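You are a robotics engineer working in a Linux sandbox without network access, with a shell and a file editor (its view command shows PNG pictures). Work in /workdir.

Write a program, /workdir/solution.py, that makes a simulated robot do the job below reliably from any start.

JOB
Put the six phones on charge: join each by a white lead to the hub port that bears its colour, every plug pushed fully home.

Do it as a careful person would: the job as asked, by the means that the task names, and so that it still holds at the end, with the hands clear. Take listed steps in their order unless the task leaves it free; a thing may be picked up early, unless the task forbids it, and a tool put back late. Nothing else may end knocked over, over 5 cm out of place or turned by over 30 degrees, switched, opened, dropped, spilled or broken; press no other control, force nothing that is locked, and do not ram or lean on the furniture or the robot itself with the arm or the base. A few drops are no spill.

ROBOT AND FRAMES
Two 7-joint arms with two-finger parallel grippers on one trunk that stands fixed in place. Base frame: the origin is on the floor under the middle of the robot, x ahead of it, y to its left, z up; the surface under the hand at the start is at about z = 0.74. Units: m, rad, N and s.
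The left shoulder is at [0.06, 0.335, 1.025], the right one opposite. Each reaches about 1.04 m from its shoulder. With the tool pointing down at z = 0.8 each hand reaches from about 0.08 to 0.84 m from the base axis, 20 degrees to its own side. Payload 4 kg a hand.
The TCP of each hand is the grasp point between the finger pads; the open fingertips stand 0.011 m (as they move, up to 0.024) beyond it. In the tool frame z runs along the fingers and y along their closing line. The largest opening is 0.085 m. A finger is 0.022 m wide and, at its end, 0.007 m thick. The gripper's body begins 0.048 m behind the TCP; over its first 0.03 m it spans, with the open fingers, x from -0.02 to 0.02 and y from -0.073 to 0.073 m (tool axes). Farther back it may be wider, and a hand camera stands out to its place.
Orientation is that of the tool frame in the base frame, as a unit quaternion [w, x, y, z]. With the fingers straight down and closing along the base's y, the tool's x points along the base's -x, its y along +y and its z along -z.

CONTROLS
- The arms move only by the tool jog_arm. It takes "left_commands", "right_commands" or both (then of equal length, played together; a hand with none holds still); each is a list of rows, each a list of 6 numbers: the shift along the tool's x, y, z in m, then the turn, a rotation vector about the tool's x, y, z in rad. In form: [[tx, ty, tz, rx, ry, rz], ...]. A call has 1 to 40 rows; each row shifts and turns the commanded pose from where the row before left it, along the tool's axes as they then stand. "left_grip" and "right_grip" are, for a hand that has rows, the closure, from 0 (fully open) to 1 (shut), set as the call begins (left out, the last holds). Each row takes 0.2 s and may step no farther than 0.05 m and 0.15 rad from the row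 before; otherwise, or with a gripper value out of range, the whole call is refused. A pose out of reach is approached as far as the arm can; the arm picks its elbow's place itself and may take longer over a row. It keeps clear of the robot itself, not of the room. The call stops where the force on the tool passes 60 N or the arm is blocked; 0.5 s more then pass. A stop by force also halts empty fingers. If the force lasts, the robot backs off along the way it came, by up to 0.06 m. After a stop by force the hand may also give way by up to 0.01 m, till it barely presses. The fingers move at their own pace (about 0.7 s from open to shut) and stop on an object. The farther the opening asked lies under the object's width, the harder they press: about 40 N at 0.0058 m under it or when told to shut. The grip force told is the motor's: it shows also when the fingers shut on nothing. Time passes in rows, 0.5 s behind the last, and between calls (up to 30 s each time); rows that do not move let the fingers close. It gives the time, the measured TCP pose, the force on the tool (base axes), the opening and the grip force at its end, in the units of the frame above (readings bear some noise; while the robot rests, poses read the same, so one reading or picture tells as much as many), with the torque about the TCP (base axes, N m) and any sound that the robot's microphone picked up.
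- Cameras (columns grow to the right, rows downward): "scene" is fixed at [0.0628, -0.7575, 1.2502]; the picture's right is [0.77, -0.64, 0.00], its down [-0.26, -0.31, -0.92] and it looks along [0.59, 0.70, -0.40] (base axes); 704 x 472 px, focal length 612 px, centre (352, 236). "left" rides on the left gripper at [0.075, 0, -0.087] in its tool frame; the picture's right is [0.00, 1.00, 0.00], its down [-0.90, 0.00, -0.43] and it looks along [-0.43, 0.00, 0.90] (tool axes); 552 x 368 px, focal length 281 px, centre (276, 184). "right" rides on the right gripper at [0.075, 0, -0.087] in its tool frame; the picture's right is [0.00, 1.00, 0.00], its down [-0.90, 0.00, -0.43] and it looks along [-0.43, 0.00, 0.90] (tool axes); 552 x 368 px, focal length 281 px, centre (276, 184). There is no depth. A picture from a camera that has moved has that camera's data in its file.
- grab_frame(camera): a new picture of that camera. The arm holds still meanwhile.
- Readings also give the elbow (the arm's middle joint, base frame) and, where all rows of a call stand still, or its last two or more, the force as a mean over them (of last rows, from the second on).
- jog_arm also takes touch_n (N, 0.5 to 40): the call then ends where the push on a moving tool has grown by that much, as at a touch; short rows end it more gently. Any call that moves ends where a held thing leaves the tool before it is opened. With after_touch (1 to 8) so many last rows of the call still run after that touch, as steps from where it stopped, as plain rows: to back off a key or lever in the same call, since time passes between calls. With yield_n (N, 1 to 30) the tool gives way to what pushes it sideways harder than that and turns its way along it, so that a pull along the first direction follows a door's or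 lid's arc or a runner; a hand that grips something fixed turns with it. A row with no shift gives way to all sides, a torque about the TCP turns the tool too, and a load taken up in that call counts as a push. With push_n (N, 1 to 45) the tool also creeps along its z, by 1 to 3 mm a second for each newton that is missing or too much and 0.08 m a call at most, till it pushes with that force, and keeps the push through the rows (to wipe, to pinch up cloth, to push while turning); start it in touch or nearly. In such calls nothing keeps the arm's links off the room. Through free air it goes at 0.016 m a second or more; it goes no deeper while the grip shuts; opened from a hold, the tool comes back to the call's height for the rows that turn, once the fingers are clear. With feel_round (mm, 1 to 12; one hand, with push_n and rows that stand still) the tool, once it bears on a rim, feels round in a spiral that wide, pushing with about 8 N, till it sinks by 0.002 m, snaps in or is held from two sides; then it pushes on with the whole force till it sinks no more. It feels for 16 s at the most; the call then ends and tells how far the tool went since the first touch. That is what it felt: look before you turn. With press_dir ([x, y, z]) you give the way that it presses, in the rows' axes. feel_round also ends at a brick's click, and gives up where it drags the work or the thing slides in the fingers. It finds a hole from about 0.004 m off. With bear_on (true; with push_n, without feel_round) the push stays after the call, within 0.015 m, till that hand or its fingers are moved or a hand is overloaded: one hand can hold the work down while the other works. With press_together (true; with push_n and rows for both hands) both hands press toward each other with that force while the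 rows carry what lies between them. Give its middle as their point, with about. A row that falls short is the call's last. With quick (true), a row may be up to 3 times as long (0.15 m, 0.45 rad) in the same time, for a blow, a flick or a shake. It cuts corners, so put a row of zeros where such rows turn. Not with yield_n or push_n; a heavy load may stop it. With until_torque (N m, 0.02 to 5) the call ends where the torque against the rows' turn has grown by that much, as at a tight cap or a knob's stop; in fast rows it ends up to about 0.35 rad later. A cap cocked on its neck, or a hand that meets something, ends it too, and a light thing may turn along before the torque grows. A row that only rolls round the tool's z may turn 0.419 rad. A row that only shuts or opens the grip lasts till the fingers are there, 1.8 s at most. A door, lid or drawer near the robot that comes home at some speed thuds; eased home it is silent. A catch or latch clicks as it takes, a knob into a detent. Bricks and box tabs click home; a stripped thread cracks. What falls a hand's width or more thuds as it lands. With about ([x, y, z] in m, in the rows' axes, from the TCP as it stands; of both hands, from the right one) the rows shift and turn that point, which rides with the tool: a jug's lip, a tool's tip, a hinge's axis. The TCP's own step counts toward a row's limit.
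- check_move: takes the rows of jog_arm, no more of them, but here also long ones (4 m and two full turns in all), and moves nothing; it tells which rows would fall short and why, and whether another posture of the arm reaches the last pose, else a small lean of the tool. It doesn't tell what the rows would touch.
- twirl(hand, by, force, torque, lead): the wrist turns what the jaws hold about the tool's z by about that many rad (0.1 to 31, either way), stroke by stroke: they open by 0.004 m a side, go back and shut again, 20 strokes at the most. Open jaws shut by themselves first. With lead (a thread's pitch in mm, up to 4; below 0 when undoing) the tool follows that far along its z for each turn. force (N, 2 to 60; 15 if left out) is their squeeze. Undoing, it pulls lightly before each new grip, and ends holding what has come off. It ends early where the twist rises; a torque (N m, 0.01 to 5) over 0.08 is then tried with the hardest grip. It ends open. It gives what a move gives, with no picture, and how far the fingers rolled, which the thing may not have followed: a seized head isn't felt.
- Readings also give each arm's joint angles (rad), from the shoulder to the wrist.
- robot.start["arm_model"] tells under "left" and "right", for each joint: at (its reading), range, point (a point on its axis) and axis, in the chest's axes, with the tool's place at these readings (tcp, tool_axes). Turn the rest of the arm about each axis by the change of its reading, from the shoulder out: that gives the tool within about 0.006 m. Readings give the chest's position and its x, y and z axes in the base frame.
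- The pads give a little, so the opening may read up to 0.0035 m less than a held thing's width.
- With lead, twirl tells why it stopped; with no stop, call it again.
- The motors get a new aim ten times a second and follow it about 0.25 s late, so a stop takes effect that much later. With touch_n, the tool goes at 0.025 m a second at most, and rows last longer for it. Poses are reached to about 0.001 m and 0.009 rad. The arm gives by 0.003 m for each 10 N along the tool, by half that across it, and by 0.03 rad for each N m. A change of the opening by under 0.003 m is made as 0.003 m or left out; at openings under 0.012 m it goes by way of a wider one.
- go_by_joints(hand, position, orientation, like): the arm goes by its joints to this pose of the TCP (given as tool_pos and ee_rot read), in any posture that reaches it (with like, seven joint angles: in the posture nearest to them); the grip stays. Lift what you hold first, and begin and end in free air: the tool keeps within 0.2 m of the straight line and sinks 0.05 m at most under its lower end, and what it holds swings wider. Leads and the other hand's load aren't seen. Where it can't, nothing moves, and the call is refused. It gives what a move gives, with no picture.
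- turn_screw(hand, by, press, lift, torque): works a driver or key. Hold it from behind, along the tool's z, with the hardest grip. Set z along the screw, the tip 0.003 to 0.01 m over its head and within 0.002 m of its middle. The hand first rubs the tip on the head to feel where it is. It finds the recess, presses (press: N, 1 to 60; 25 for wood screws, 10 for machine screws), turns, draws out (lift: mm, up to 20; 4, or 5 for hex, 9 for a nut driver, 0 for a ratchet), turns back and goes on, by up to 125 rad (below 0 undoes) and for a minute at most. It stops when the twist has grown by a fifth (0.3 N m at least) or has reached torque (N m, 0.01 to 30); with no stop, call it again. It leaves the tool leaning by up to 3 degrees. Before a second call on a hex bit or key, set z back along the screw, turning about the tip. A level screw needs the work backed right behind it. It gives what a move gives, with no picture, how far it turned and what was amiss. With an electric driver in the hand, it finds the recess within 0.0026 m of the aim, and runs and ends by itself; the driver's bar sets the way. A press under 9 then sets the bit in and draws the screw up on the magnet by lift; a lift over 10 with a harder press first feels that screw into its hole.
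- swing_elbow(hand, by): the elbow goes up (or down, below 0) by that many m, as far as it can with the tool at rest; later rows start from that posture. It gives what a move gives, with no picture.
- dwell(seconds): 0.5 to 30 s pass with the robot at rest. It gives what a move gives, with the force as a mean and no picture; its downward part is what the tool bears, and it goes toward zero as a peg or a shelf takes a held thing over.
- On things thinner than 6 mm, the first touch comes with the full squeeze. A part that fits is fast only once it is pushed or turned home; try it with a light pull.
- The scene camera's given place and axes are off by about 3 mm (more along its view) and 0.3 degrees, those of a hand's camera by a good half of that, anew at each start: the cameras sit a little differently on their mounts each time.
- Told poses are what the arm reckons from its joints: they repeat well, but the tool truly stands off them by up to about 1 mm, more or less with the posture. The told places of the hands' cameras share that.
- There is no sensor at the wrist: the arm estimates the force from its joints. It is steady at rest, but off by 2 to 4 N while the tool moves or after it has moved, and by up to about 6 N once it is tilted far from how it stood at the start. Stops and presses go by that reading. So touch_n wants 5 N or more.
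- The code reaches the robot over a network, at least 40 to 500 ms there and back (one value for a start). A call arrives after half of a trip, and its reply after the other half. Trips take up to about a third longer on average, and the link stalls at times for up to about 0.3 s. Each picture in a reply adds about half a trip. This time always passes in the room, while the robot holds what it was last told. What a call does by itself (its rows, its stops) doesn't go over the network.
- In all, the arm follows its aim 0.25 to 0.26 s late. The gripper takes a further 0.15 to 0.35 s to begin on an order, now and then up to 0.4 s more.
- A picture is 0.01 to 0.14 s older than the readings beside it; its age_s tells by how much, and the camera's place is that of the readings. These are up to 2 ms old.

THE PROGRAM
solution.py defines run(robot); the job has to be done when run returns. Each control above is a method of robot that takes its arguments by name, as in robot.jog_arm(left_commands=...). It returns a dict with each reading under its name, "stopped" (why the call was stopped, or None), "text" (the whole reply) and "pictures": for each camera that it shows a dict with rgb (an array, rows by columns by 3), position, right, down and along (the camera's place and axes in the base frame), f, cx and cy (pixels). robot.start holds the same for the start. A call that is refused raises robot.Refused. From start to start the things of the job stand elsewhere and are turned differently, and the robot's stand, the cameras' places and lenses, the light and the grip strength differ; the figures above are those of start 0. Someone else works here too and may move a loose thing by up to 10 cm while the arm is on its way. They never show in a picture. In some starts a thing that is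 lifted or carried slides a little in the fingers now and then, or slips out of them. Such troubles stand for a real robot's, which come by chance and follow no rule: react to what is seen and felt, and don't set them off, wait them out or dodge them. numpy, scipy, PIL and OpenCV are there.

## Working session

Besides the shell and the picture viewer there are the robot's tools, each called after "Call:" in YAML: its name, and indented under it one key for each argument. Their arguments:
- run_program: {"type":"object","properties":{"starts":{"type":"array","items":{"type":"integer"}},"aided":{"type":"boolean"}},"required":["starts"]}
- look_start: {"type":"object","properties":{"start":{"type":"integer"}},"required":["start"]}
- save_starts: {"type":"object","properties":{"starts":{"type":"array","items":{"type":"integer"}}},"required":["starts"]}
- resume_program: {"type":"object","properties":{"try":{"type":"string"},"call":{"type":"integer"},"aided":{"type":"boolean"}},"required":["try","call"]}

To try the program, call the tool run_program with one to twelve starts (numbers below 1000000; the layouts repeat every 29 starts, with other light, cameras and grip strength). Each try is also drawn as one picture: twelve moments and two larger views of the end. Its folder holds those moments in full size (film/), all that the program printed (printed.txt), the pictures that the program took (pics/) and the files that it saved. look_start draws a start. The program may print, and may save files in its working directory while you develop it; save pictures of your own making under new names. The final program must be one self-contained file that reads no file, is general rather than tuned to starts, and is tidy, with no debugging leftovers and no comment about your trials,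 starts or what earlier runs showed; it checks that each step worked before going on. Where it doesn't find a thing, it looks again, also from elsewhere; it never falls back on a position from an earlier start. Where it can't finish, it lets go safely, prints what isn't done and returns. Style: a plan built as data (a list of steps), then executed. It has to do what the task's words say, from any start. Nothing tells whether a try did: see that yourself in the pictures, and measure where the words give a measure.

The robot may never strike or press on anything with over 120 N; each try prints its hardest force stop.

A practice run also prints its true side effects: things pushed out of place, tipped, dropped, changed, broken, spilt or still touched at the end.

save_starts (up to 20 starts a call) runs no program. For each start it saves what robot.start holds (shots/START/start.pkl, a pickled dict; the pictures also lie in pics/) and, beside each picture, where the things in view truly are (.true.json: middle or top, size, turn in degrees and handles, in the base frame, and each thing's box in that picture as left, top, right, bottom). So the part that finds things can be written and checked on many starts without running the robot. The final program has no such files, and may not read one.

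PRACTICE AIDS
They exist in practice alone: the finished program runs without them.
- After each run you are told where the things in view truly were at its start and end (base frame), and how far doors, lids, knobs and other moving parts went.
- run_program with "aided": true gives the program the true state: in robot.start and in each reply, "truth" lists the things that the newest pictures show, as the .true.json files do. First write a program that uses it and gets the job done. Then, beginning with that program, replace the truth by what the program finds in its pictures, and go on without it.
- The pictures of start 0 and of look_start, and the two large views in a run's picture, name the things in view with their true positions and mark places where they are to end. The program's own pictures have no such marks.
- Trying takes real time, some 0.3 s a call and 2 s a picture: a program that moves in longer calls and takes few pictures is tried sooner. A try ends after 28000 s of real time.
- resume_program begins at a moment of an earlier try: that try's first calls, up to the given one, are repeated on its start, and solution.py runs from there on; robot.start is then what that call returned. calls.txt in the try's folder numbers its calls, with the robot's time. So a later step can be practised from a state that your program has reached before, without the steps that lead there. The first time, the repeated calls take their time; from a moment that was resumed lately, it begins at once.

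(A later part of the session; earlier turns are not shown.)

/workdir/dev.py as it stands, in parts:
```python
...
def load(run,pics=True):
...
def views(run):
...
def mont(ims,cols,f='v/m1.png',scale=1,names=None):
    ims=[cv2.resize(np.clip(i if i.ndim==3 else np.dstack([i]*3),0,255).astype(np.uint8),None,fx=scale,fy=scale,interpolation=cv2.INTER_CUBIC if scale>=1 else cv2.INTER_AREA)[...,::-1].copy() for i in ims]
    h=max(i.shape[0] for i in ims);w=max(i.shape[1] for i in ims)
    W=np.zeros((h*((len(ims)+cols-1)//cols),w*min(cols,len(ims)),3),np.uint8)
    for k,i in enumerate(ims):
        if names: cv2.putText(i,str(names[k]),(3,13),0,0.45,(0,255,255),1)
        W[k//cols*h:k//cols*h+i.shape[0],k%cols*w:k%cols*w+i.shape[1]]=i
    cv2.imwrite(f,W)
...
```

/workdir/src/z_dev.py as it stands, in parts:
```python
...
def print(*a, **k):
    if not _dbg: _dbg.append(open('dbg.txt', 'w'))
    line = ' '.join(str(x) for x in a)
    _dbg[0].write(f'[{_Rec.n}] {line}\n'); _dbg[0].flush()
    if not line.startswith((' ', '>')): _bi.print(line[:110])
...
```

View /workdir/v/m1.png

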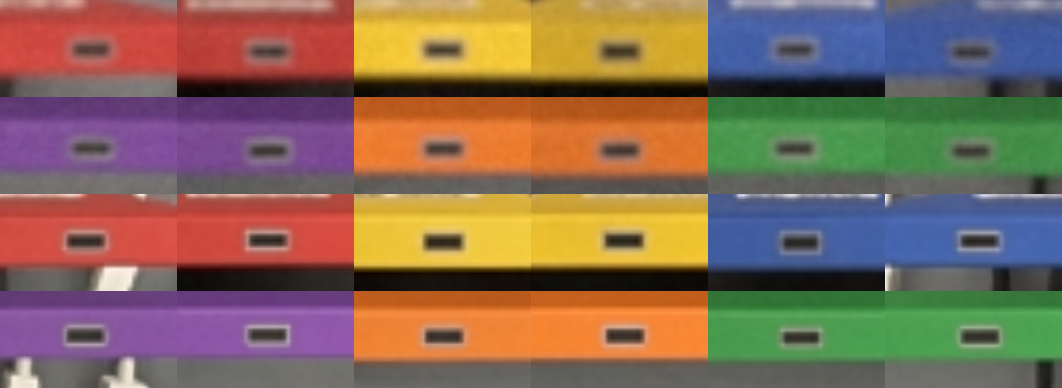

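```bash
cd /workdir && export OMP_NUM_THREADS=1 OPENBLAS_NUM_THREADS=1; cat > t43.py <<'EOF'
from dev import *
run,a,b=sys.argv[1],int(sys.argv[2]),int(sys.argv[3])
L=load('runs/'+run,False);st={}
for i,(n,k,r) in enumerate(L):
    if not isinstance(r,str): st.update(r)
    if a<=i<=b:
        print(i,n,{x:(np.round(y,3).tolist() if isinstance(y,list) and 'commands' not in x else y if 'commands' not in x else len(y)) for x,y in k.items() if x!='orientation'})
        if isinstance(r,str): print('   ',r);continue
        for h in('left','right'): print('    ',h[0],np.array(st[h+'_tool_pos']),np.array(st[h+'_joint angles']).round(2),st[h+'_width'],np.round(st[h+'_ft_force']))
        if 'text' in sys.argv: print(r['text'][:900])
EOF
python3 t43.py 026_start32 699 703; python3 t43.py 026_start32 702 702 text | tail -22 | cut -c1-300; ls runs/026_start32/film
```

```text
699 grab_frame {'camera': 'right'}
     l [0.3457 0.1914 1.2359] [ 0.51  0.06  0.16  1.19 -0.1   1.92 -1.26] 0.0161 [ 2. -0. -2.]
     r [0.3351 0.149  0.8421] [ 0.96  0.69  0.28  1.85 -1.24  0.74 -1.01] 0.0125 [-1.  2.  1.]
700 go_by_joints {'hand': 'right', 'position': [0.343, 0.096, 0.982], 'like': [0.738, 0.37, 0.145, 1.865, -0.945, 0.865, -1.394]}
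     l [0.3454 0.1906 1.2358] [ 0.51  0.06  0.16  1.19 -0.1   1.92 -1.26] 0.0161 [-1. -2. -2.]
     r [0.3428 0.111  0.9558] [ 0.78  0.44  0.16  1.87 -1.02  0.83 -1.3 ] 0.0012 [-2.  1.  1.]
701 go_by_joints {'hand': 'right', 'position': [0.422, -0.299, 1.1], 'like': [0.163, 0.235, 0.699, 1.647, -0.664, 1.661, -0.963]}
     l [0.3569 0.1073 1.2332] [ 0.53  0.09  0.13  1.2  -0.28  1.77 -1.28] 0.0161 [  2. -14.  -4.]
     r [ 0.423  -0.2302  1.1217] [ 0.19  0.24  0.62  1.66 -0.8   1.7  -0.98] 0.0012 [-4. 12.  5.]
702 go_by_joints {'hand': 'right', 'position': [0.422, -0.299, 1.1], 'like': [0.163, 0.235, 0.699, 1.647, -0.664, 1.661, -0.963]}
     l [0.3567 0.0916 1.2262] [ 0.55  0.09  0.12  1.23 -0.3   1.73 -1.29] 0.0161 [  8. -49. -16.]
     r [ 0.4153 -0.26    1.1179] [ 0.16  0.22  0.65  1.66 -0.74  1.71 -0.98] 0.0012 [-9. 51. 17.]
703 go_by_joints {'hand': 'right', 'position': [0.422, -0.299, 1.1], 'like': [0.163, 0.235, 0.699, 1.647, -0.664, 1.661, -0.963]}
     l [0.3569 0.0916 1.2264] [ 0.55  0.09  0.12  1.23 -0.3   1.73 -1.29] 0.0161 [  9. -50. -17.]
     r [ 0.4155 -0.2599  1.1177] [ 0.16  0.22  0.65  1.66 -0.74  1.7  -0.97] 0.0012 [-10.  51.  17.]
     l [0.3567 0.0916 1.2262] [ 0.55  0.09  0.12  1.23 -0.3   1.73 -1.29] 0.0161 [  8. -49. -16.]
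     r [ 0.4153 -0.26    1.1179] [ 0.16  0.22  0.65  1.66 -0.74  1.71 -0.98] 0.0012 [-9. 51. 17.]
t: 1383.0
left_tool_pos: [0.3567, 0.0916, 1.2262]
left_ee_rot: [0.126, 0.911, 0.384, -0.076]
left_ft_force: [8.5, -49.3, -16.3]
left_moment: [-0.13, -0.01, 0.1]
left_width: 0.0161
left_grasp_force: 40.9
left_joint angles: [0.545, 0.091, 0.115, 1.23, -0.297, 1.728, -1.29]
left_elbow: [0.0961, 0.3149, 1.4439]
right_tool_pos: [0.4153, -0.26, 1.1179]
right_ee_rot: [-0.242, 0.678, -0.647, -0.252]
right_ft_force: [-9.3, 50.8, 17.3]
right_moment: [0.31, 0.11, 0.12]
right_width: 0.0012
right_grasp_force: 40.7
right_joint angles: [0.164, 0.222, 0.649, 1.66, -0.735, 1.707, -0.976]
right_elbow: [0.156, -0.3211, 1.434]
chest position: [-0.0, 0.0003, 1.0248]
chest axes: [[1.0, 0.0, 0.0], [0.0, 1.0, -0.0001], [0.0, 0.0001, 1.0]]
stops so far: 1
00_0s.png
01_51s.png
02_105s.png
03_152s.png
04_219s.png
05_348s.png
06_486s.png
07_746s.png
08_872s.png
09_1023s.png
10_1258s.png
11_1401s.png
```

```bash
cd /workdir && export OMP_NUM_THREADS=1 OPENBLAS_NUM_THREADS=1; grep -n "drag\|pinch" runs/026_start29/dbg.txt | tail -12; grep -c drag runs/026_*/dbg.txt | tr '\n' ' '; python3 - <<'EOF'
from dev import *
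V={v[0]:v for v in views('runs/026_start29')}
ks=[k for k in V if 740<k<790];print(ks)
mont([V[k][2].rgb for k in (742,746,759,766)if k in V],2,names=[742,746,759,766])
EOF
```

```text
141:[445]    pinch right small 15 -2.4
201:[607]    pinch right small 0 -2.1
248:[749]    pinch right small 0 3.7
254:[769]    drag right small [-0.   -0.08  0.  ] -1.7
262:[803]    pinch right small 0 1.8
272:[837]    drag right small [ 0.06 -0.06  0.  ] -1.7
280:[872]    drag right large [-0.   -0.12  0.  ] -1.8
288:[906]    pinch right large 0 4.5
297:[938]    drag right large [-0.   -0.12  0.  ] -1.9
305:[971]    drag right small [-0.   -0.08  0.  ] -1.7
313:[1005]    pinch right small 0 6.0
322:[1037]    drag right small [-0.   -0.08  0.  ] -1.7
runs/026_start13/dbg.txt:0 runs/026_start14/dbg.txt:0 runs/026_start15/dbg.txt:0 runs/026_start18/dbg.txt:1 runs/026_start19/dbg.txt:1 runs/026_start20/dbg.txt:0 runs/026_start29/dbg.txt:6 runs/026_start32/dbg.txt:0 runs/026_start34/dbg.txt:1 runs/026_start35/dbg.txt:1 runs/026_start41/dbg.txt:0 runs/026_start45/dbg.txt:0 [742, 746, 755, 759, 763, 767, 776, 780, 784, 788]
```

```bash
cd /workdir && export OMP_NUM_THREADS=1 OPENBLAS_NUM_THREADS=1; sed -n 262,264p runs/026_start29/dbg.txt | cut -c1-120; python3 - <<'EOF'
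from dev import *
V={v[0]:v for v in views('runs/026_start29')}
mont([V[k][2].rgb for k in (742,746,759,767)],2,names=[742,746,759,767])
EOF
```

```text
[803]    pinch right small 0 1.8
[805]    width 0.0
[807] port 6: pick a lead up: the fingers could not get round the plug
```

View /workdir/v/m1.png

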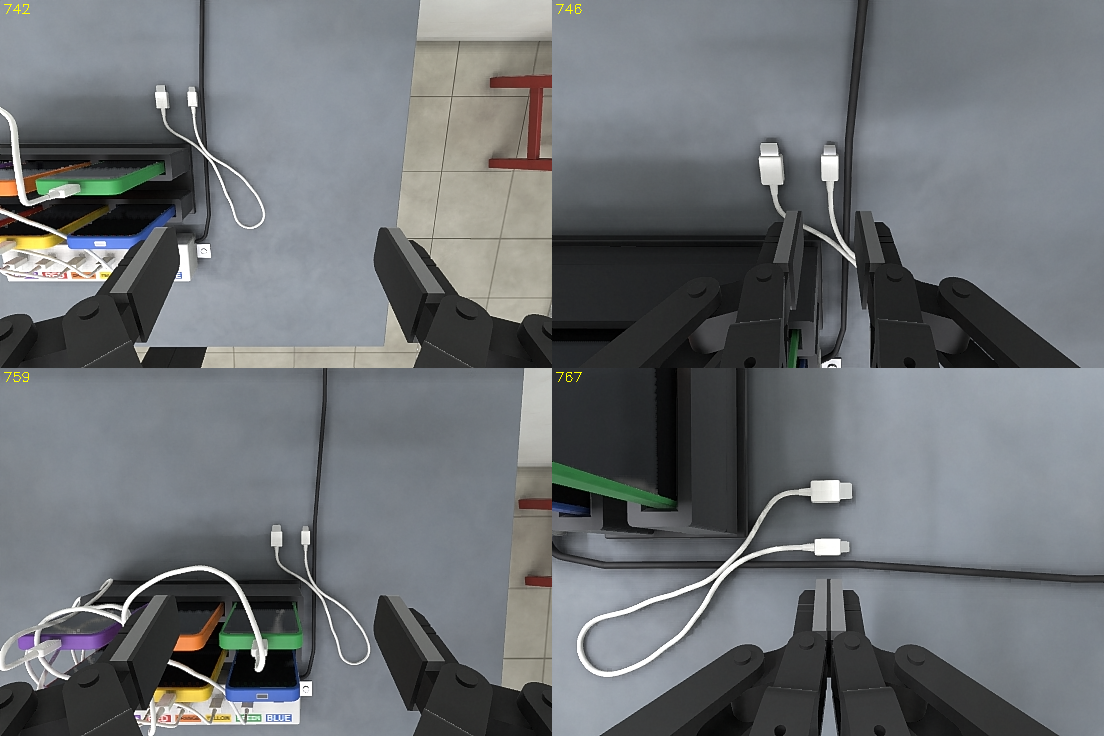

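```bash
cd /workdir && grep -h -A1 "unseen" runs/026_*/dbg.txt | grep unseen | cut -c1-120; for s in 29 19; do echo == $s; grep -B9 -A14 "not felt" runs/026_start$s/dbg.txt | grep -v "push\|near\| far " | cut -c1-150 | head -40; done
```

```text
[535]    unseen 0.51 None
[840]    unseen 0.52 (array([ 5., -7., 10.]), 23.0, 5)
[996]    unseen 0.44 (array([24., -3., 17.]), 56.0, 14)
[821]    unseen 0.47 (array([19.,  3., 15.]), -165.0, 40)
[244]    unseen 0.55 (array([13.,  1.,  6.]), 165.0, 3)
[261]    unseen 0.53 (array([ 5., -1., -1.]), 173.0, 4)
[396]    unseen 0.47 (array([-0.,  9., -0.]), -168.0, 2)
[79]    unseen 0.45 (array([15.,  1.,  6.]), 165.0, 3)
== 29
[495]     held 0.7 err [-0.   0.5 -0.2] yaw -3 tilt 16/16 moved [ 0.2 -0.1  0.1] grip [-0.3  0.1 -4.3] lean 42
[495] > port 4: plug it into the phone 970.8
[510]     held 0.75 err [0.9 0.4 0.7] yaw -2 tilt 0/0 moved [-0.3  0.2 -0.2] grip [-0.2 -0.1 -3.9] lean 42
[513]     held 0.73 err [-0.3  0.3  0.2] yaw -2 tilt 0/0 moved [ 0.2 -0.1  0.1] grip [-0.3 -0.  -4.1] lean 42
[513]    hole [ 1.6  1.5 -0.3]
[515]    touch [ 1.1  0.3 -0. ] [ 2.4 -2.9  1.2] True
[518]     held 0.52 err [-1.5  1.2 -3.2] yaw -2 tilt 0/0 moved [3.2 0.2 1.5] grip [-1.7 -0.3 -7.4] lean 42
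[518]    aim [0.3 0.3 0. ] 0.28
[520]    touch [ 0.2 -0.  -6.2] [ 3.6 -2.4  4.9] False
[521] port 4: plug it into the phone: the top beside the socket was not felt
[521] > port 4: plug it into the phone 1023.7
[528]     held 0.73 err [0.5 0.9 0.8] yaw -2 tilt 0/0 moved [-3.3 -0.2 -1.6] grip [-0.3 -0.1 -4.1] lean 42
[531]     held 0.75 err [0.7 0.7 0. ] yaw -1 tilt 0/0 moved [ 0.  -0.2  0. ] grip [-0.3  0.1 -4.1] lean 42
[531]    hole None
[533]    touch [ 1.2  0.4 -0.3] [ 3.7 -3.7  2.2] True
[536]     held 0.75 err [0.2 0.4 0.2] yaw -1 tilt 0/0 moved [0.  0.2 0. ] grip [-0.3 -0.1 -4.2] lean 42
[536]    aim [1.1 1.6 0. ] 0.27
[549]     held 0.74 err [-0.2  0.6  0.2] yaw -1 tilt 0/0 moved [0.  0.1 0. ] grip [-0.3 -0.1 -4.2] lean 42
[549]    aim [-0.5 -0.2  0. ] 0.41
== 19
[906]     held 0.4 err [-7.3 12.9 -5.9] yaw 1 tilt 26/28 moved [-0.8  1.3 -0.4] grip [ 0.7 -1.3 -3.6] lean 35
[906] > port 6: plug it into the phone 1910.0
[921]     held 0.43 err [13.6  1.5 -7.4] yaw 1 tilt 0/2 moved [ 0.1 -0.   0. ] grip [ 0.7 -1.3 -3.7] lean 35
[925]     held 0.47 err [14.   1.3 -7.5] yaw 1 tilt 1/2 moved [0.1 0.1 0. ] grip [ 0.7 -1.3 -3.7] lean 35
[925]    hole [-2.   0.3  3.3]
[927]    touch [ 0.6  0.3 -8.8] [-0.2  1.5 -0.4] False
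[928] port 6: plug it into the phone: the top beside the socket was not felt
[928] > port 6: plug it into the phone 1954.5
[936]     held 0.38 err [13.4  0.3 -8.3] yaw 0 tilt 0/2 moved [ 0.2 -0.2  0.1] grip [ 0.6 -1.1 -3.9] lean 35
[940]     held 0.47 err [14.6 -1.4 -7.6] yaw 0 tilt 0/2 moved [ 0. -2. -0.] grip [ 0.6  0.9 -3.8] lean 35
[940]    hole [-2.2  0.1  3.1]
[942]    touch [ 0.7 -0.3 -8.3] [0.2 0.5 1.1] False
[943] port 6: plug it into the phone: the top beside the socket was not felt
[943] > port 6: hold both plugs tip first 1980.4
[970]    hang right [-28.  16.  32.] ypr [101. -24. -43.]
[970]    presenting anew 101 -10 [-0.028  0.016  0.032]
[977]    hang right [1. 0. 2.] ypr [ -4. -26. -43.]
[987]     held 0.65 err [ 0.5  2.1 -0.5] yaw 3 tilt 48/48 moved [ 0.6 -0.1  0.3] grip [-0.1  0.1 -4.4] lean 39
[987] > port 6: plug it into the phone 2090.4
[1004]     held 0.73 err [ 1.8 -0.  -1.5] yaw 1 tilt 0/0 moved [ 0.2 -0.2  0.1] grip [-0.2  0.3 -4.6] lean 39
[1008]     held 0.69 err [ 1.7 -0.2 -0.8] yaw 1 tilt 0/0 moved [ 0.   0.2 -0. ] grip [-0.2  0.1 -4.7] lean 39
```

```bash
cd /workdir && awk '/port 3: plug it into the phone/{f=1} /port 4: turn/{f=0} f' runs/026_start34/dbg.txt | cut -c1-140 | awk '/push/{p=$0;next} {if(p)print p;p="";print}' | sed -n '8,34p;75,200p' | cut -c1-125
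```

```text
[496]     push [ 0.2  0.4 -4.4] [-2. -1. 11.]
[497]    heard snap jog_arm 1065.6
[498]     push [ 0.9  0.5 -6.3] [-2. -2. 21.]
[502] > port 3: plug it into the hub 1071.1
[515]     held 0.43 err [14.2  0.  -5.3] yaw -0 tilt 0/1 moved [-0.3  1.1 -0.2] grip [ 8.4 -0.4 -4.4] lean 42
[517]     held 0.45 err [15.5 -0.2 -2.6] yaw -0 tilt 0/1 moved [-2.4 -0.9 -1.1] grip [ 9.4  0.5 -1.9] lean 42
[517]    hole [ 1.4 -1.4 -0.5]
[519]    touch [-0.2  0.3 -1.4] [ 1.  -2.1  0.4] True
[522]     held 0.45 err [14.  -1.  -5.1] yaw -0 tilt 0/1 moved [ 2.6 -0.1  1.2] grip [ 8.3  0.6 -4.5] lean 42
[522]    aim None 0.12
[524]    touch [-0.1 -0.5 -0.2] [-0.6 -3.4 -0.3] True
[527]     held 0.28 err [16.1  0.8 -1.3] yaw -0 tilt 0/1 moved [-3.6  0.6 -1.8] grip [ 9.8  0.  -0.8] lean 42
[527]    aim [1.8 0.6 0. ] 0.45
[529]    touch [-0.5 -0.9  0.3] [-1.1 -1.8 -1.2] True
[532]     held 0.41 err [15.6  1.  -2. ] yaw -0 tilt 0/1 moved [0.8 0.4 0.4] grip [ 9.5 -0.4 -1.7] lean 42
[532]    aim None 0.03
[536]     push [ 0.2 -0.2 -0.2] [-3.  4. 18.]
[540]     held 0.49 err [13.9 -0.8 -5.5] yaw -0 tilt 1/1 moved [ 3.  -1.1  1.4] grip [ 8.2  0.7 -4.7] lean 42
[540]    aim None 0.05
[542]    touch [ 0.   0.5 -0.2] [-0.4 -2.9  0.9] True
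[545]     held 0.32 err [16.  -0.3 -1. ] yaw -0 tilt 0/1 moved [-3.4  0.1 -1.7] grip [ 9.7  0.6 -1.2] lean 42
[545]    aim [ 1.7 -0.3  0. ] 0.45
[547]    touch [-0.2 -0.5  0. ] [ 0.1 -1.9  1.1] True
[550]     held 0.4 err [15.5 -0.7 -2.7] yaw -0 tilt 0/1 moved [ 0.6 -0.   0.3] grip [ 9.4  0.6 -1.8] lean 42
[550]    aim [-0.5 -0.   0. ] 0.36
[558]     push [-0.1 -0.4  0. ] [-0.  1. 14.]
[562]     held 0.46 err [15.2  1.5 -2.7] yaw -0 tilt 0/1 moved [-0.1  0.8 -0. ] grip [ 9.4 -0.2 -1.7] lean 42
[659]     push [ 0.2 -0.2 -0.1] [-3.  2. 19.]
[663]     held 0.39 err [15.5 -1.1 -1.7] yaw -0 tilt 0/1 moved [-3.7  0.2 -1.8] grip [ 9.7  0.6 -0.9] lean 42
[663]    aim [ 0.6 -0.2  0. ] 0.44
[663] port 3: plug it into the hub: the plug did not go in
[663] > port 3: plug it into the hub 1281.2
[668]     held 0.45 err [16.  -0.7 -3.3] yaw 0 tilt 0/1 moved [0.9 0.  0.4] grip [ 9.3  0.5 -1.8] lean 42
[670]     held 0.39 err [15.2  0.7 -2.8] yaw -0 tilt 0/1 moved [0.2 0.8 0.1] grip [ 9.3 -0.3 -2. ] lean 42
[670]    hole [ 1.  -1.3 -0. ]
[672]    touch [ 0.  -0.7 -2.2] [-0.9 -1.7  0.5] True
[675]     held 0.41 err [15.9 -0.4 -2.5] yaw 0 tilt 0/1 moved [-0.2 -0.5 -0.1] grip [ 9.3  0.2 -1.8] lean 42
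[675]    aim [0.6 0.3 0. ] 0.37
[679]     push [ 0.4 -0.5  0.3] [-3.  2. 17.]
[683]     held 0.39 err [15.8 -0.7 -2.5] yaw -0 tilt 0/1 moved [-0.1 -0.3 -0.1] grip [ 9.4  0.6 -1.7] lean 42
[683]    aim [ 0.1 -0.1  0. ] 0.34
[691]     push [ 0.5 -0.2  0.3] [-5.  1. 17.]
[695]     held 0.37 err [15.4 -0.3 -2.2] yaw -0 tilt 0/1 moved [0.  0.2 0. ] grip [ 9.4  0.4 -1.7] lean 42
[695]    aim [-0. -0.  0.] 0.32
[698]     push [ 0.1  0.  -0.1] [-3.  1. 12.]
[702]     held 0.44 err [15.7  0.6 -2.4] yaw 0 tilt 0/2 moved [ 0.   0.9 -0. ] grip [ 9.3 -0.5 -1.7] lean 42
[702]    aim [-0.2  0.   0. ] 0.32
[707]     push [ 0.2 -0.1  0. ] [-3.  5. 16.]
[711]     held 0.39 err [15.  -0.2 -2.1] yaw -0 tilt 0/1 moved [-0.3 -0.8 -0.1] grip [ 9.5  0.3 -1.4] lean 42
[711]    aim [-0.1 -0.1  0. ] 0.34
[716]     push [ 0.5 -0.4  0.3] [ 0.  1. 16.]
[720]     held 0.37 err [15.9 -0.3 -2.4] yaw 0 tilt 0/1 moved [ 0.2 -0.2  0.1] grip [ 9.4  0.6 -1.6] lean 42
[720]    aim [0.7 0.2 0. ] 0.28
[728]     push [-0.4 -0.6 -0.2] [-4.  1. 16.]
[732]     held 0.5 err [14.1 -1.7 -5.3] yaw -0 tilt 1/1 moved [ 3.  -0.6  1.4] grip [ 8.1  1.1 -4.6] lean 42
[732]    aim [-0.2 -0.5  0. ] 0.23
[734]    touch [-0.4 -0.4 -0. ] [-0.7 -1.8 -1.3] True
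[737]     held 0.36 err [15.9  0.6 -2.6] yaw -0 tilt 0/2 moved [-3.3  1.3 -1.6] grip [ 9.5 -0.1 -1.2] lean 42
[737]    aim [0.5 0.5 0. ] 0.4
[739]    touch [ 0.5 -0.1  0. ] [-0.2 -3.  -0.4] True
[742]     held 0.5 err [14.8 -0.4 -5.4] yaw -0 tilt 0/2 moved [ 2.9 -1.1  1.4] grip [ 8.3  0.9 -4.2] lean 42
[742]    aim [0.5 0.3 0. ] 0.24
[744]    touch [ 0.5 -0.6 -0.1] [ 1.4 -1.9 -0.3] True
[747]     held 0.38 err [15.4 -1.  -1.9] yaw -0 tilt 0/2 moved [-2.8  0.1 -1.4] grip [ 9.5  0.8 -1.3] lean 42
[747]    aim [ 0.9 -0.9  0. ] 0.45
[752]     push [-0.4  0.1  0. ] [-5.  2. 14.]
[756]     held 0.49 err [14.5 -0.3 -5.2] yaw -0 tilt 0/2 moved [ 3.  -0.1  1.4] grip [ 8.2  0.9 -4.3] lean 42
[756]    aim None 0.08
[761]     push [-0.1 -0.   0. ] [-2.  3. 20.]
[765]     held 0.36 err [15.8 -0.4 -2.6] yaw -0 tilt 0/2 moved [-2.9  0.  -1.4] grip [ 9.4  0.9 -1.4] lean 42
[765]    aim [-0.8  0.7  0. ] 0.46
[765] port 3: plug it into the hub: the plug did not go in
[765] > port 3: plug it into the hub 1396.2
[770]     held 0.37 err [16.3 -0.4 -1.9] yaw -0 tilt 0/1 moved [-0.7  0.3 -0.3] grip [ 9.7  0.7 -0.7] lean 42
[772]     held 0.43 err [14.5  0.4 -5.4] yaw -0 tilt 0/2 moved [3.3 0.3 1.6] grip [ 8.3  0.3 -4. ] lean 42
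[772]    hole [ 1.3 -1.3 -0.2]
[774]    touch [ 0.8  0.2 -4.2] [-1.  -1.6  0.5] True
[777]     held 0.38 err [16.1  0.2 -2.8] yaw -0 tilt 0/1 moved [-2.7  0.6 -1.3] grip [ 9.5 -0.2 -1.3] lean 42
[777]    aim [0.4 0.5 0. ] 0.44
[779]    touch [-0.9  0.4  0.2] [ 1.3 -1.9  1.5] True
[782]     held 0.45 err [14.6 -0.8 -4.7] yaw -0 tilt 0/2 moved [ 2.8 -1.2  1.3] grip [ 8.3  0.9 -4.1] lean 42
[782]    aim None 0.04
[784]    touch [-0.5 -0.7  0. ] [-0.4 -1.6  0. ] True
[787]     held 0.42 err [15.7  0.3 -2.6] yaw -0 tilt 0/2 moved [-2.7  1.  -1.3] grip [ 9.4 -0.1 -1.3] lean 42
[787]    aim [0.8 0.  0. ] 0.39
[791]     push [ 0.5 -0.6 -0.1] [-2.  1. 16.]
[795]     held 0.47 err [14.2 -1.4 -5. ] yaw -0 tilt 0/2 moved [ 2.8 -1.2  1.3] grip [ 8.2  1.1 -4.2] lean 42
[795]    aim [-0.  -0.4  0. ] 0.18
[800]     push [ 0.1 -0.4  0.1] [-1.  3. 14.]
[804]     held 0.39 err [15.   0.4 -2.8] yaw -0 tilt 0/2 moved [-2.7  1.2 -1.3] grip [ 9.4 -0.  -1.4] lean 42
[804]    aim [-1.   0.1  0. ] 0.39
[806]    touch [ 0.1  0.2 -0.1] [ 0.2 -2.2  0.5] True
[809]     held 0.48 err [14.1 -0.1 -4.7] yaw -0 tilt 0/2 moved [ 2.8 -0.6  1.3] grip [ 8.2  0.5 -4.3] lean 42
[809]    aim None 0.06
[811]    touch [-0.4 -0.2 -0.1] [-0.2 -2.1  0.3] True
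[814]     held 0.36 err [15.5  0.4 -2.8] yaw -0 tilt 0/2 moved [-2.8  0.6 -1.4] grip [ 9.4 -0.1 -1.4] lean 42
[814]    aim [1.1 0.1 0. ] 0.41
[816]    touch [-0.4 -0.4  0.1] [ 0.9 -3.4  1.5] True
[819]     held 0.51 err [14.5 -0.4 -4.8] yaw -0 tilt 0/2 moved [ 2.8 -1.1  1.3] grip [ 8.2  0.9 -4.2] lean 42
[819]    aim [1.4 0.1 0. ] 0.25
[828]     push [ 1.4 -1.1 -6.1] [-0.  2. 15.]
[829]    heard snap jog_arm 1479.7
```

```bash
cd /workdir && wc -l src/*.py && cat src/a_base.py src/b_arm.py
```

```text
  107 src/a_base.py
  251 src/b_arm.py
  149 src/c_view.py
  147 src/d_site.py
  294 src/e_plugs.py
  213 src/f_hand.py
  643 src/g_job.py
   74 src/h_plan.py
   79 src/z_dev.py
 1957 total
"""Join six phones to the hub ports of their colours with six white leads.

For each phone a lead is lifted off the table by one plug, so that the other plug hangs straight
down. The second hand takes that plug, the first hand lets go and takes its own plug again as it
hangs. Both plugs then point down in the same known grip, and are pushed home one after the other.
"""
import contextlib
import functools
import heapq
import itertools
from dataclasses import dataclass, field, replace

import cv2
import numpy as np
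from scipy.optimize import least_squares, linear_sum_assignment
from scipy.spatial.transform import Rotation, Slerp

MM = 0.001
X, Y, Z = np.eye(3)


class Setback(Exception):
    """A step did not work out."""


class NoWay(Setback):
    """The arm has no safe way to a pose."""


class Slipped(Setback):
    """A plug has left the fingers."""


# ---------------------------------------------------------------- geometry

def vec(*values):
    return np.array(values, float)


def unit(v):
    return v / np.linalg.norm(v, axis=-1, keepdims=True)


def norm(v):
    return float(np.linalg.norm(v))


def turn(axis, degrees):
    return Rotation.from_rotvec(axis * np.radians(degrees)).as_matrix()


def wrap(angle, period=360.0):
    return (angle + period / 2) % period - period / 2


def bearing(v):
    return float(np.degrees(np.arctan2(v[1], v[0])))


def along(heading):
    return turn(Z, heading) @ X


def underhand(heading, lean):
    """Tool axes with the fingers leaning from straight down toward a heading, camera beneath."""
    return turn(Z, heading) @ turn(Y, -lean) @ np.diag([-1.0, 1.0, -1.0])


def overhand(heading, lean):
    """The same with the camera on top."""
    return underhand(heading, lean) @ turn(Z, 180)


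@dataclass
class Pose:
    pos: np.ndarray
    rot: np.ndarray

    def point(self, local):
        return self.pos + np.asarray(local) @ self.rot.T

    def local(self, point):
        return (np.asarray(point) - self.pos) @ self.rot

    def __mul__(self, inner):
        return Pose(self.point(inner.pos), self.rot @ inner.rot)

    def inverse(self):
        return Pose(-self.pos @ self.rot, self.rot.T)

    def shifted(self, shift):
        return Pose(self.pos + shift, self.rot)

    def backed(self, distance):
        return self.shifted(-distance * self.rot[:, 2])

    def turned(self, rot, about):
        return Pose(about + rot @ (self.pos - about), rot @ self.rot)

    def turn_to(self, other):
        return Rotation.from_matrix(self.rot.T @ other.rot).as_rotvec()

    def toward(self, other, share):
        part = Rotation.from_rotvec(share * self.turn_to(other)).as_matrix()
        return Pose(self.pos + share * (other.pos - self.pos), self.rot @ part)


# ---------------------------------------------------------------- arms

WRIST = 0.3095          # from the middle of the wrist to the TCP
FULL_OPENING = 0.085
CAMERA = vec(0.075, 0, -0.087)
FINGER_END = 0.024      # how far the nearly shut fingers stand beyond the TCP
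PAD_HALF = 0.011


def zyz_angles(rot):
    """Both sets of z-y-z angles of a stack of rotations."""
    a = np.arctan2(rot[:, 1, 2], rot[:, 0, 2])
    b = np.arccos(np.clip(rot[:, 2, 2], -1, 1))
    c = np.arctan2(rot[:, 2, 1], -rot[:, 2, 0])
    return np.stack([a, b, c], 1), np.stack([a + np.pi, -b, c + np.pi], 1)


class Arm:
    """Kinematics and rough shape of one arm; all methods work on stacks of postures."""

    SWIVELS = np.radians(np.arange(-72, 73, 12))
    # Balls that cover the wrist and the gripper: x, y, z in the tool frame, and radius.
    HAND = np.array([
        [0, 0, -0.265, 0.046], [0, 0, -0.215, 0.046], [0, 0, -0.17, 0.046], [0, 0, -0.125, 0.042],
        [0.055, 0.025, -0.165, 0.025], [0.055, -0.025, -0.165, 0.025], [0.08, 0, -0.1, 0.022],
        [-0.048, 0, -0.11, 0.02], [0, 0.025, -0.085, 0.036], [0, -0.025, -0.085, 0.036],
        [0, 0.046, -0.052, 0.021], [0, -0.046, -0.052, 0.021]])

    def __init__(self, model, chest):
        self.low, self.high = np.array(model["range"]).T
        self.points = np.array(model["point"]) + chest
        self.axes = unit(np.array(model["axis"]))
        self.tcp = np.array(model["tcp"]) + chest
        self.tool = Rotation.from_matrix(np.array(model["tool_axes"]).T).as_matrix()
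        upright = self.chain(-np.array([model["at"]]))
        self.tcp, self.tool, self.points, self.axes = (part[0] for part in upright)
        self.shoulder = self.points[1]
        self.upper = self.points[3, 2] - self.points[1, 2]
        self.fore = self.points[5, 2] - self.points[3, 2]
        self.refused = []   # postures to which the robot would not go lately

    def chain(self, q):
        """TCP, tool axes, joint points and joint axes."""
        rot, shift = np.tile(np.eye(3), (len(q), 1, 1)), np.zeros((len(q), 3))
        points, axes = [], []
        for point, axis, angle in zip(self.points, self.axes, q.T):
            points.append(rot @ point + shift)
            axes.append(rot @ axis)
            k = np.cross(np.eye(3), axis)
            angle = angle[:, None, None]
            rot = rot @ (np.eye(3) + np.sin(angle) * k + (1 - np.cos(angle)) * (k @ k))
            shift = points[-1] - rot @ point
        return rot @ self.tcp + shift, rot @ self.tool, np.stack(points, 1), np.stack(axes, 1)

    def _miss(self, q, pose):
        tcp, tool, points, axes = self.chain(q)
        twist = Rotation.from_matrix(pose.rot @ tool.transpose(0, 2, 1)).as_rotvec()
        jacobian = np.concatenate([np.cross(axes, tcp[:, None] - points), 0.3 * axes], 2)
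        return np.hstack([pose.pos - tcp, 0.3 * twist]), jacobian.transpose(0, 2, 1)

    def postures(self, pose):
        """Postures that reach a pose, and how awkward each one is."""
        reach = pose.backed(WRIST).pos - self.shoulder
        span, out = norm(reach), unit(reach)
        if not 0.24 < span < self.upper + self.fore - 0.004:
            return np.zeros((0, 7)), np.zeros(0)
        mid = (self.upper ** 2 - self.fore ** 2 + span ** 2) / (2 * span)
        up = unit(Z - out * out[2])
        circle = np.outer(np.cos(self.SWIVELS), up) + np.outer(np.sin(self.SWIVELS), np.cross(up, out))
        elbow = mid * out + np.sqrt(self.upper ** 2 - mid ** 2) * circle
        upper, fore = unit(elbow), unit(reach - elbow)
        hinge = unit(np.cross(upper, fore))
        at_shoulder = np.stack([np.cross(hinge, upper), hinge, upper], 2)
        at_elbow = np.stack([np.cross(hinge, fore), hinge, fore], 2)
        at_wrist = at_elbow.transpose(0, 2, 1) @ pose.rot @ self.tool.T
        bend = np.arccos((upper * fore).sum(1))[:, None]
        q = np.vstack([np.hstack([a, bend, b])
                       for a in zyz_angles(at_shoulder) for b in zyz_angles(at_wrist)])
        q = wrap(q * np.sign(self.axes.sum(1)), 2 * np.pi)
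        for _ in range(5):
            miss, jac = self._miss(q, pose)
            pull = np.linalg.solve(jac @ jac.transpose(0, 2, 1) + 1e-4 * np.eye(6), miss[..., None])
            q = q + np.clip((jac.transpose(0, 2, 1) @ pull)[..., 0], -0.2, 0.2)
        miss, jac = self._miss(q, pose)
        room = np.minimum(q - self.low, self.high - q)
        agility = np.linalg.svd(jac, compute_uv=False)[:, -1]
        cost = (12 * (np.maximum(0, 0.45 - room) ** 2).sum(1) + 1.2 * np.tile(self.SWIVELS, 4) ** 2
                + 20 * np.maximum(0, 0.08 - agility) + 0.05 * (q[:, [2, 4]] ** 2).sum(1) + 0.3 * (q[:, 5] < 0))
        good = (np.linalg.norm(miss, axis=1) < 0.5 * MM) & (room.min(1) > 0.04)
        return q[good], cost[good]

    def even_parts(self, q0, q1):
        """Postures on the way from one to another, so close together that the tool turns evenly between them."""
        for count in itertools.count(1):
            q = np.linspace(q0, q1, 4 * count + 1)
            tool = Rotation.from_matrix(self.chain(q)[1])
            even = Slerp(np.arange(0, len(q), 4), tool[::4])(np.arange(len(q)))
            if (even.inv() * tool).magnitude().max() < np.radians(1.7):
                return q[4::4]

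    def balls(self, q, opening):
        """Middles and radii of balls that cover the arm."""
        tcp, tool, points, _ = self.chain(q)
        side = opening / 2
        end = FINGER_END - 0.013 * (opening / FULL_OPENING) ** 3
        fingers = [[x, sign * (side + out), end + z, radius] for sign in (1, -1) for x, out, z, radius in (
            (0, 0.014, -0.048, 0.016), (0, 0.007, -0.025, 0.012),
            (0.006, 0.003, -0.005, 0.005), (-0.006, 0.003, -0.005, 0.005))]
        hand = np.vstack([self.HAND, fingers])
        links = [points[:, a] + share * (points[:, b] - points[:, a])
                 for a, b in ((1, 3), (3, 5)) for share in (0.25, 0.5, 0.75, 1)]
        middles = np.concatenate([np.stack(links, 1), tcp[:, None] + hand[:, :3] @ tool.transpose(0, 2, 1)], 1)
        return middles, np.concatenate([np.full(len(links), 0.052), hand[:, 3]])


@dataclass
class Block:
    """A box to keep clear of: its corners in a frame, the gap wanted, and the least gap."""
    frame: Pose
    low: tuple
    high: tuple
    gap: float
    least: float = -2 * MM

    def distance(self, points):
        local = self.frame.local(points)
        outside = np.maximum(self.low - local, local - self.high)
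        return np.linalg.norm(np.maximum(outside, 0), axis=-1) + np.minimum(outside.max(-1), 0)


BASE = Pose(np.zeros(3), np.eye(3))
ARM_GAP, LEAST_ARM_GAP = 0.03, 4 * MM
TRUNK = Block(BASE, (-0.09, -0.04, 0), (-0.02, 0.04, 1.8), 0.04, LEAST_ARM_GAP)


class Planner:
    """Finds chains of postures between which an arm can go by its joints without touching anything."""

    # Ways that are tried: the number of legs, how far the hand rises midway, and how far the fingers are raised.
    BENDS = ((1, 0, 0), (2, 0, 0), (3, 0, 0), (2, 0.08, 0), (3, 0, 25), (4, 0, 45), (4, 0.06, 0), (6, 0, 0),
             (6, 0, 25), (6, 0, 50), (6, -0.08, 30), (4, 0.16, 0))

    def __init__(self, arm, opening, blocks, other_balls, sway):
        self.arm, self.opening, self.blocks, self.other = arm, opening, blocks, other_balls
        self.sway = sway    # by how much more than needed the tool may turn on its way
        self.gaps = np.array([block.gap for block in blocks] + 2 * [ARM_GAP])
        self.least = np.array([block.least for block in blocks] + 2 * [LEAST_ARM_GAP])

    def clearance(self, q):
        """For each posture: the gap to each block, to the other arm, and from the hand to its own shoulder."""
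        middles, radii = self.arm.balls(q, self.opening)
        gaps = [(block.distance(middles) - radii).min(1) for block in self.blocks]
        column = self.arm.shoulder - np.outer([0, 0.08, 0.16, 0.24], Z)
        for first, (others, sizes) in ((0, self.other), (7, (column, np.full(4, 0.055)))):
            apart = np.linalg.norm(middles[:, first:, None] - others, axis=-1)
            gaps.append((apart - radii[first:, None] - sizes).min((1, 2)))
        return np.stack(gaps, 1)

    def postures(self, pose):
        q, cost = self.arm.postures(pose)
        if not len(q):
            return q, cost
        gaps = self.clearance(q)
        cost = cost + 25 * np.maximum(0, self.gaps - gaps).sum(1)
        free = (gaps > self.least).all(1)
        for refused in self.arm.refused:
            free &= np.abs(q - refused).max(1) > 0.15
        return q[free], cost[free]

    def effort(self, *poses):
        """How awkward it is to reach all these poses; infinite where one is out of reach."""
        return sum(self.postures(pose)[1].min(initial=np.inf) for pose in poses)

    def _passes(self, q0, q1, stray, tether):
        q = np.linspace(q0, q1, int(np.abs(q1 - q0).max() / 0.06) + 3)
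        tcp, tool = self.arm.chain(q)[:2]
        line = tcp[-1] - tcp[0]
        share = np.clip((tcp - tcp[0]) @ line / (line @ line + 1e-9), 0, 1)
        if np.linalg.norm(tcp - tcp[0] - np.outer(share, line), axis=1).max() > stray:
            return False
        if tcp[:, 2].min() < min(tcp[0, 2], tcp[-1, 2]) - 0.04:
            return False
        turned = [np.arccos(np.clip(((tool * end).sum((1, 2)) - 1) / 2, -1, 1)) for end in (tool[0], tool[-1])]
        free_to_spin = tether is None and tool[:, 2, 2].max() < -0.8
        if (turned[0] + turned[1] - turned[0][-1]).max() > self.sway and not free_to_spin:
            return False
        if tether is not None:
            stretch = np.linalg.norm(tcp - tether[0], axis=1)
            if stretch.max() > max(tether[1], stretch[0] + 0.01):
                return False
        gaps = self.clearance(q)
        return bool((gaps >= np.minimum(self.gaps, np.minimum(gaps[0], gaps[-1])) - 4 * MM).all())

    def _through(self, q0, layers, passes):
        """The cheapest chain of postures, one from each layer, whose legs all pass; None if none is found."""
        layers, edges, tested = [(q0[None], 0)] + layers, [], {}
        for (a, _), (b, cost) in zip(layers, layers[1:]):
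            change = np.abs(a[:, None] - b)
            edges.append(0.6 * change.max(2) + 0.1 * change.sum(2) + cost * (1 if b is layers[-1][0] else 0.3))
        for _ in range(25 * len(edges)):
            picks, total = cheapest_chain(edges)
            if np.isinf(total):
                break
            for k, edge in enumerate(zip(picks, picks[1:])):
                if (k, edge) not in tested:
                    tested[k, edge] = passes(layers[k][0][edge[0]], layers[k + 1][0][edge[1]])
                if not tested[k, edge]:
                    edges[k][edge] = np.inf
                    break
            else:
                return [q[pick] for (q, _), pick in zip(layers[1:], picks[1:])]
        return None

    def route(self, start, q0, goal, stray, tether, then=None):
        """Poses and postures to go through, the goal last; from there the pose then is to be easy to reach.

        Stray is how far the hand may leave the straight line; tether is a point and how far it may get from it."""
        if tether is not None and norm(goal.pos - tether[0]) > max(tether[1], norm(start.pos - tether[0])):
            raise NoWay("the lead is too short")
        ends, cost = self.postures(goal)
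        later, more = self.arm.postures(then or goal)
        if then and len(later):
            cost = 0.5 * cost + (1.5 * np.abs(ends[:, None] - later).max(2, initial=0) + more).min(1)
        for slack, (legs, rise, lean) in itertools.product((1, 5) if len(ends) else (), self.BENDS):
            poses = []
            for share in np.arange(1, legs) / legs:
                pose, bulge = start.toward(goal, share), np.sin(np.pi * share)
                lifted = turn(unit(np.cross(pose.rot[:, 2], Z) + 1e-9), lean * bulge)
                poses.append(Pose(pose.pos + rise * bulge * Z, lifted @ pose.rot))
            easy = cost < cost.min() + slack
            layers = [self.postures(pose) for pose in poses] + [(ends[easy], cost[easy])]
            if all(len(q) for q, _ in layers):
                chain = self._through(q0, layers, lambda a, b: self._passes(a, b, stray, tether))
                if chain:
                    return list(zip(poses + [goal], chain))
        raise NoWay(f"no safe way to {np.round(goal.pos, 3)}")


def cheapest_chain(edges):
    """The cheapest way through layers that are joined by these tables of costs."""
    total, parents = np.zeros(1), []
    for table in edges:
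        through = total[:, None] + table
        parents.append(through.argmin(0))
        total = through.min(0)
    picks = [int(total.argmin())]
    for parent in reversed(parents):
        picks.append(int(parent[picks[-1]]))
    return picks[::-1], float(total.min())
```

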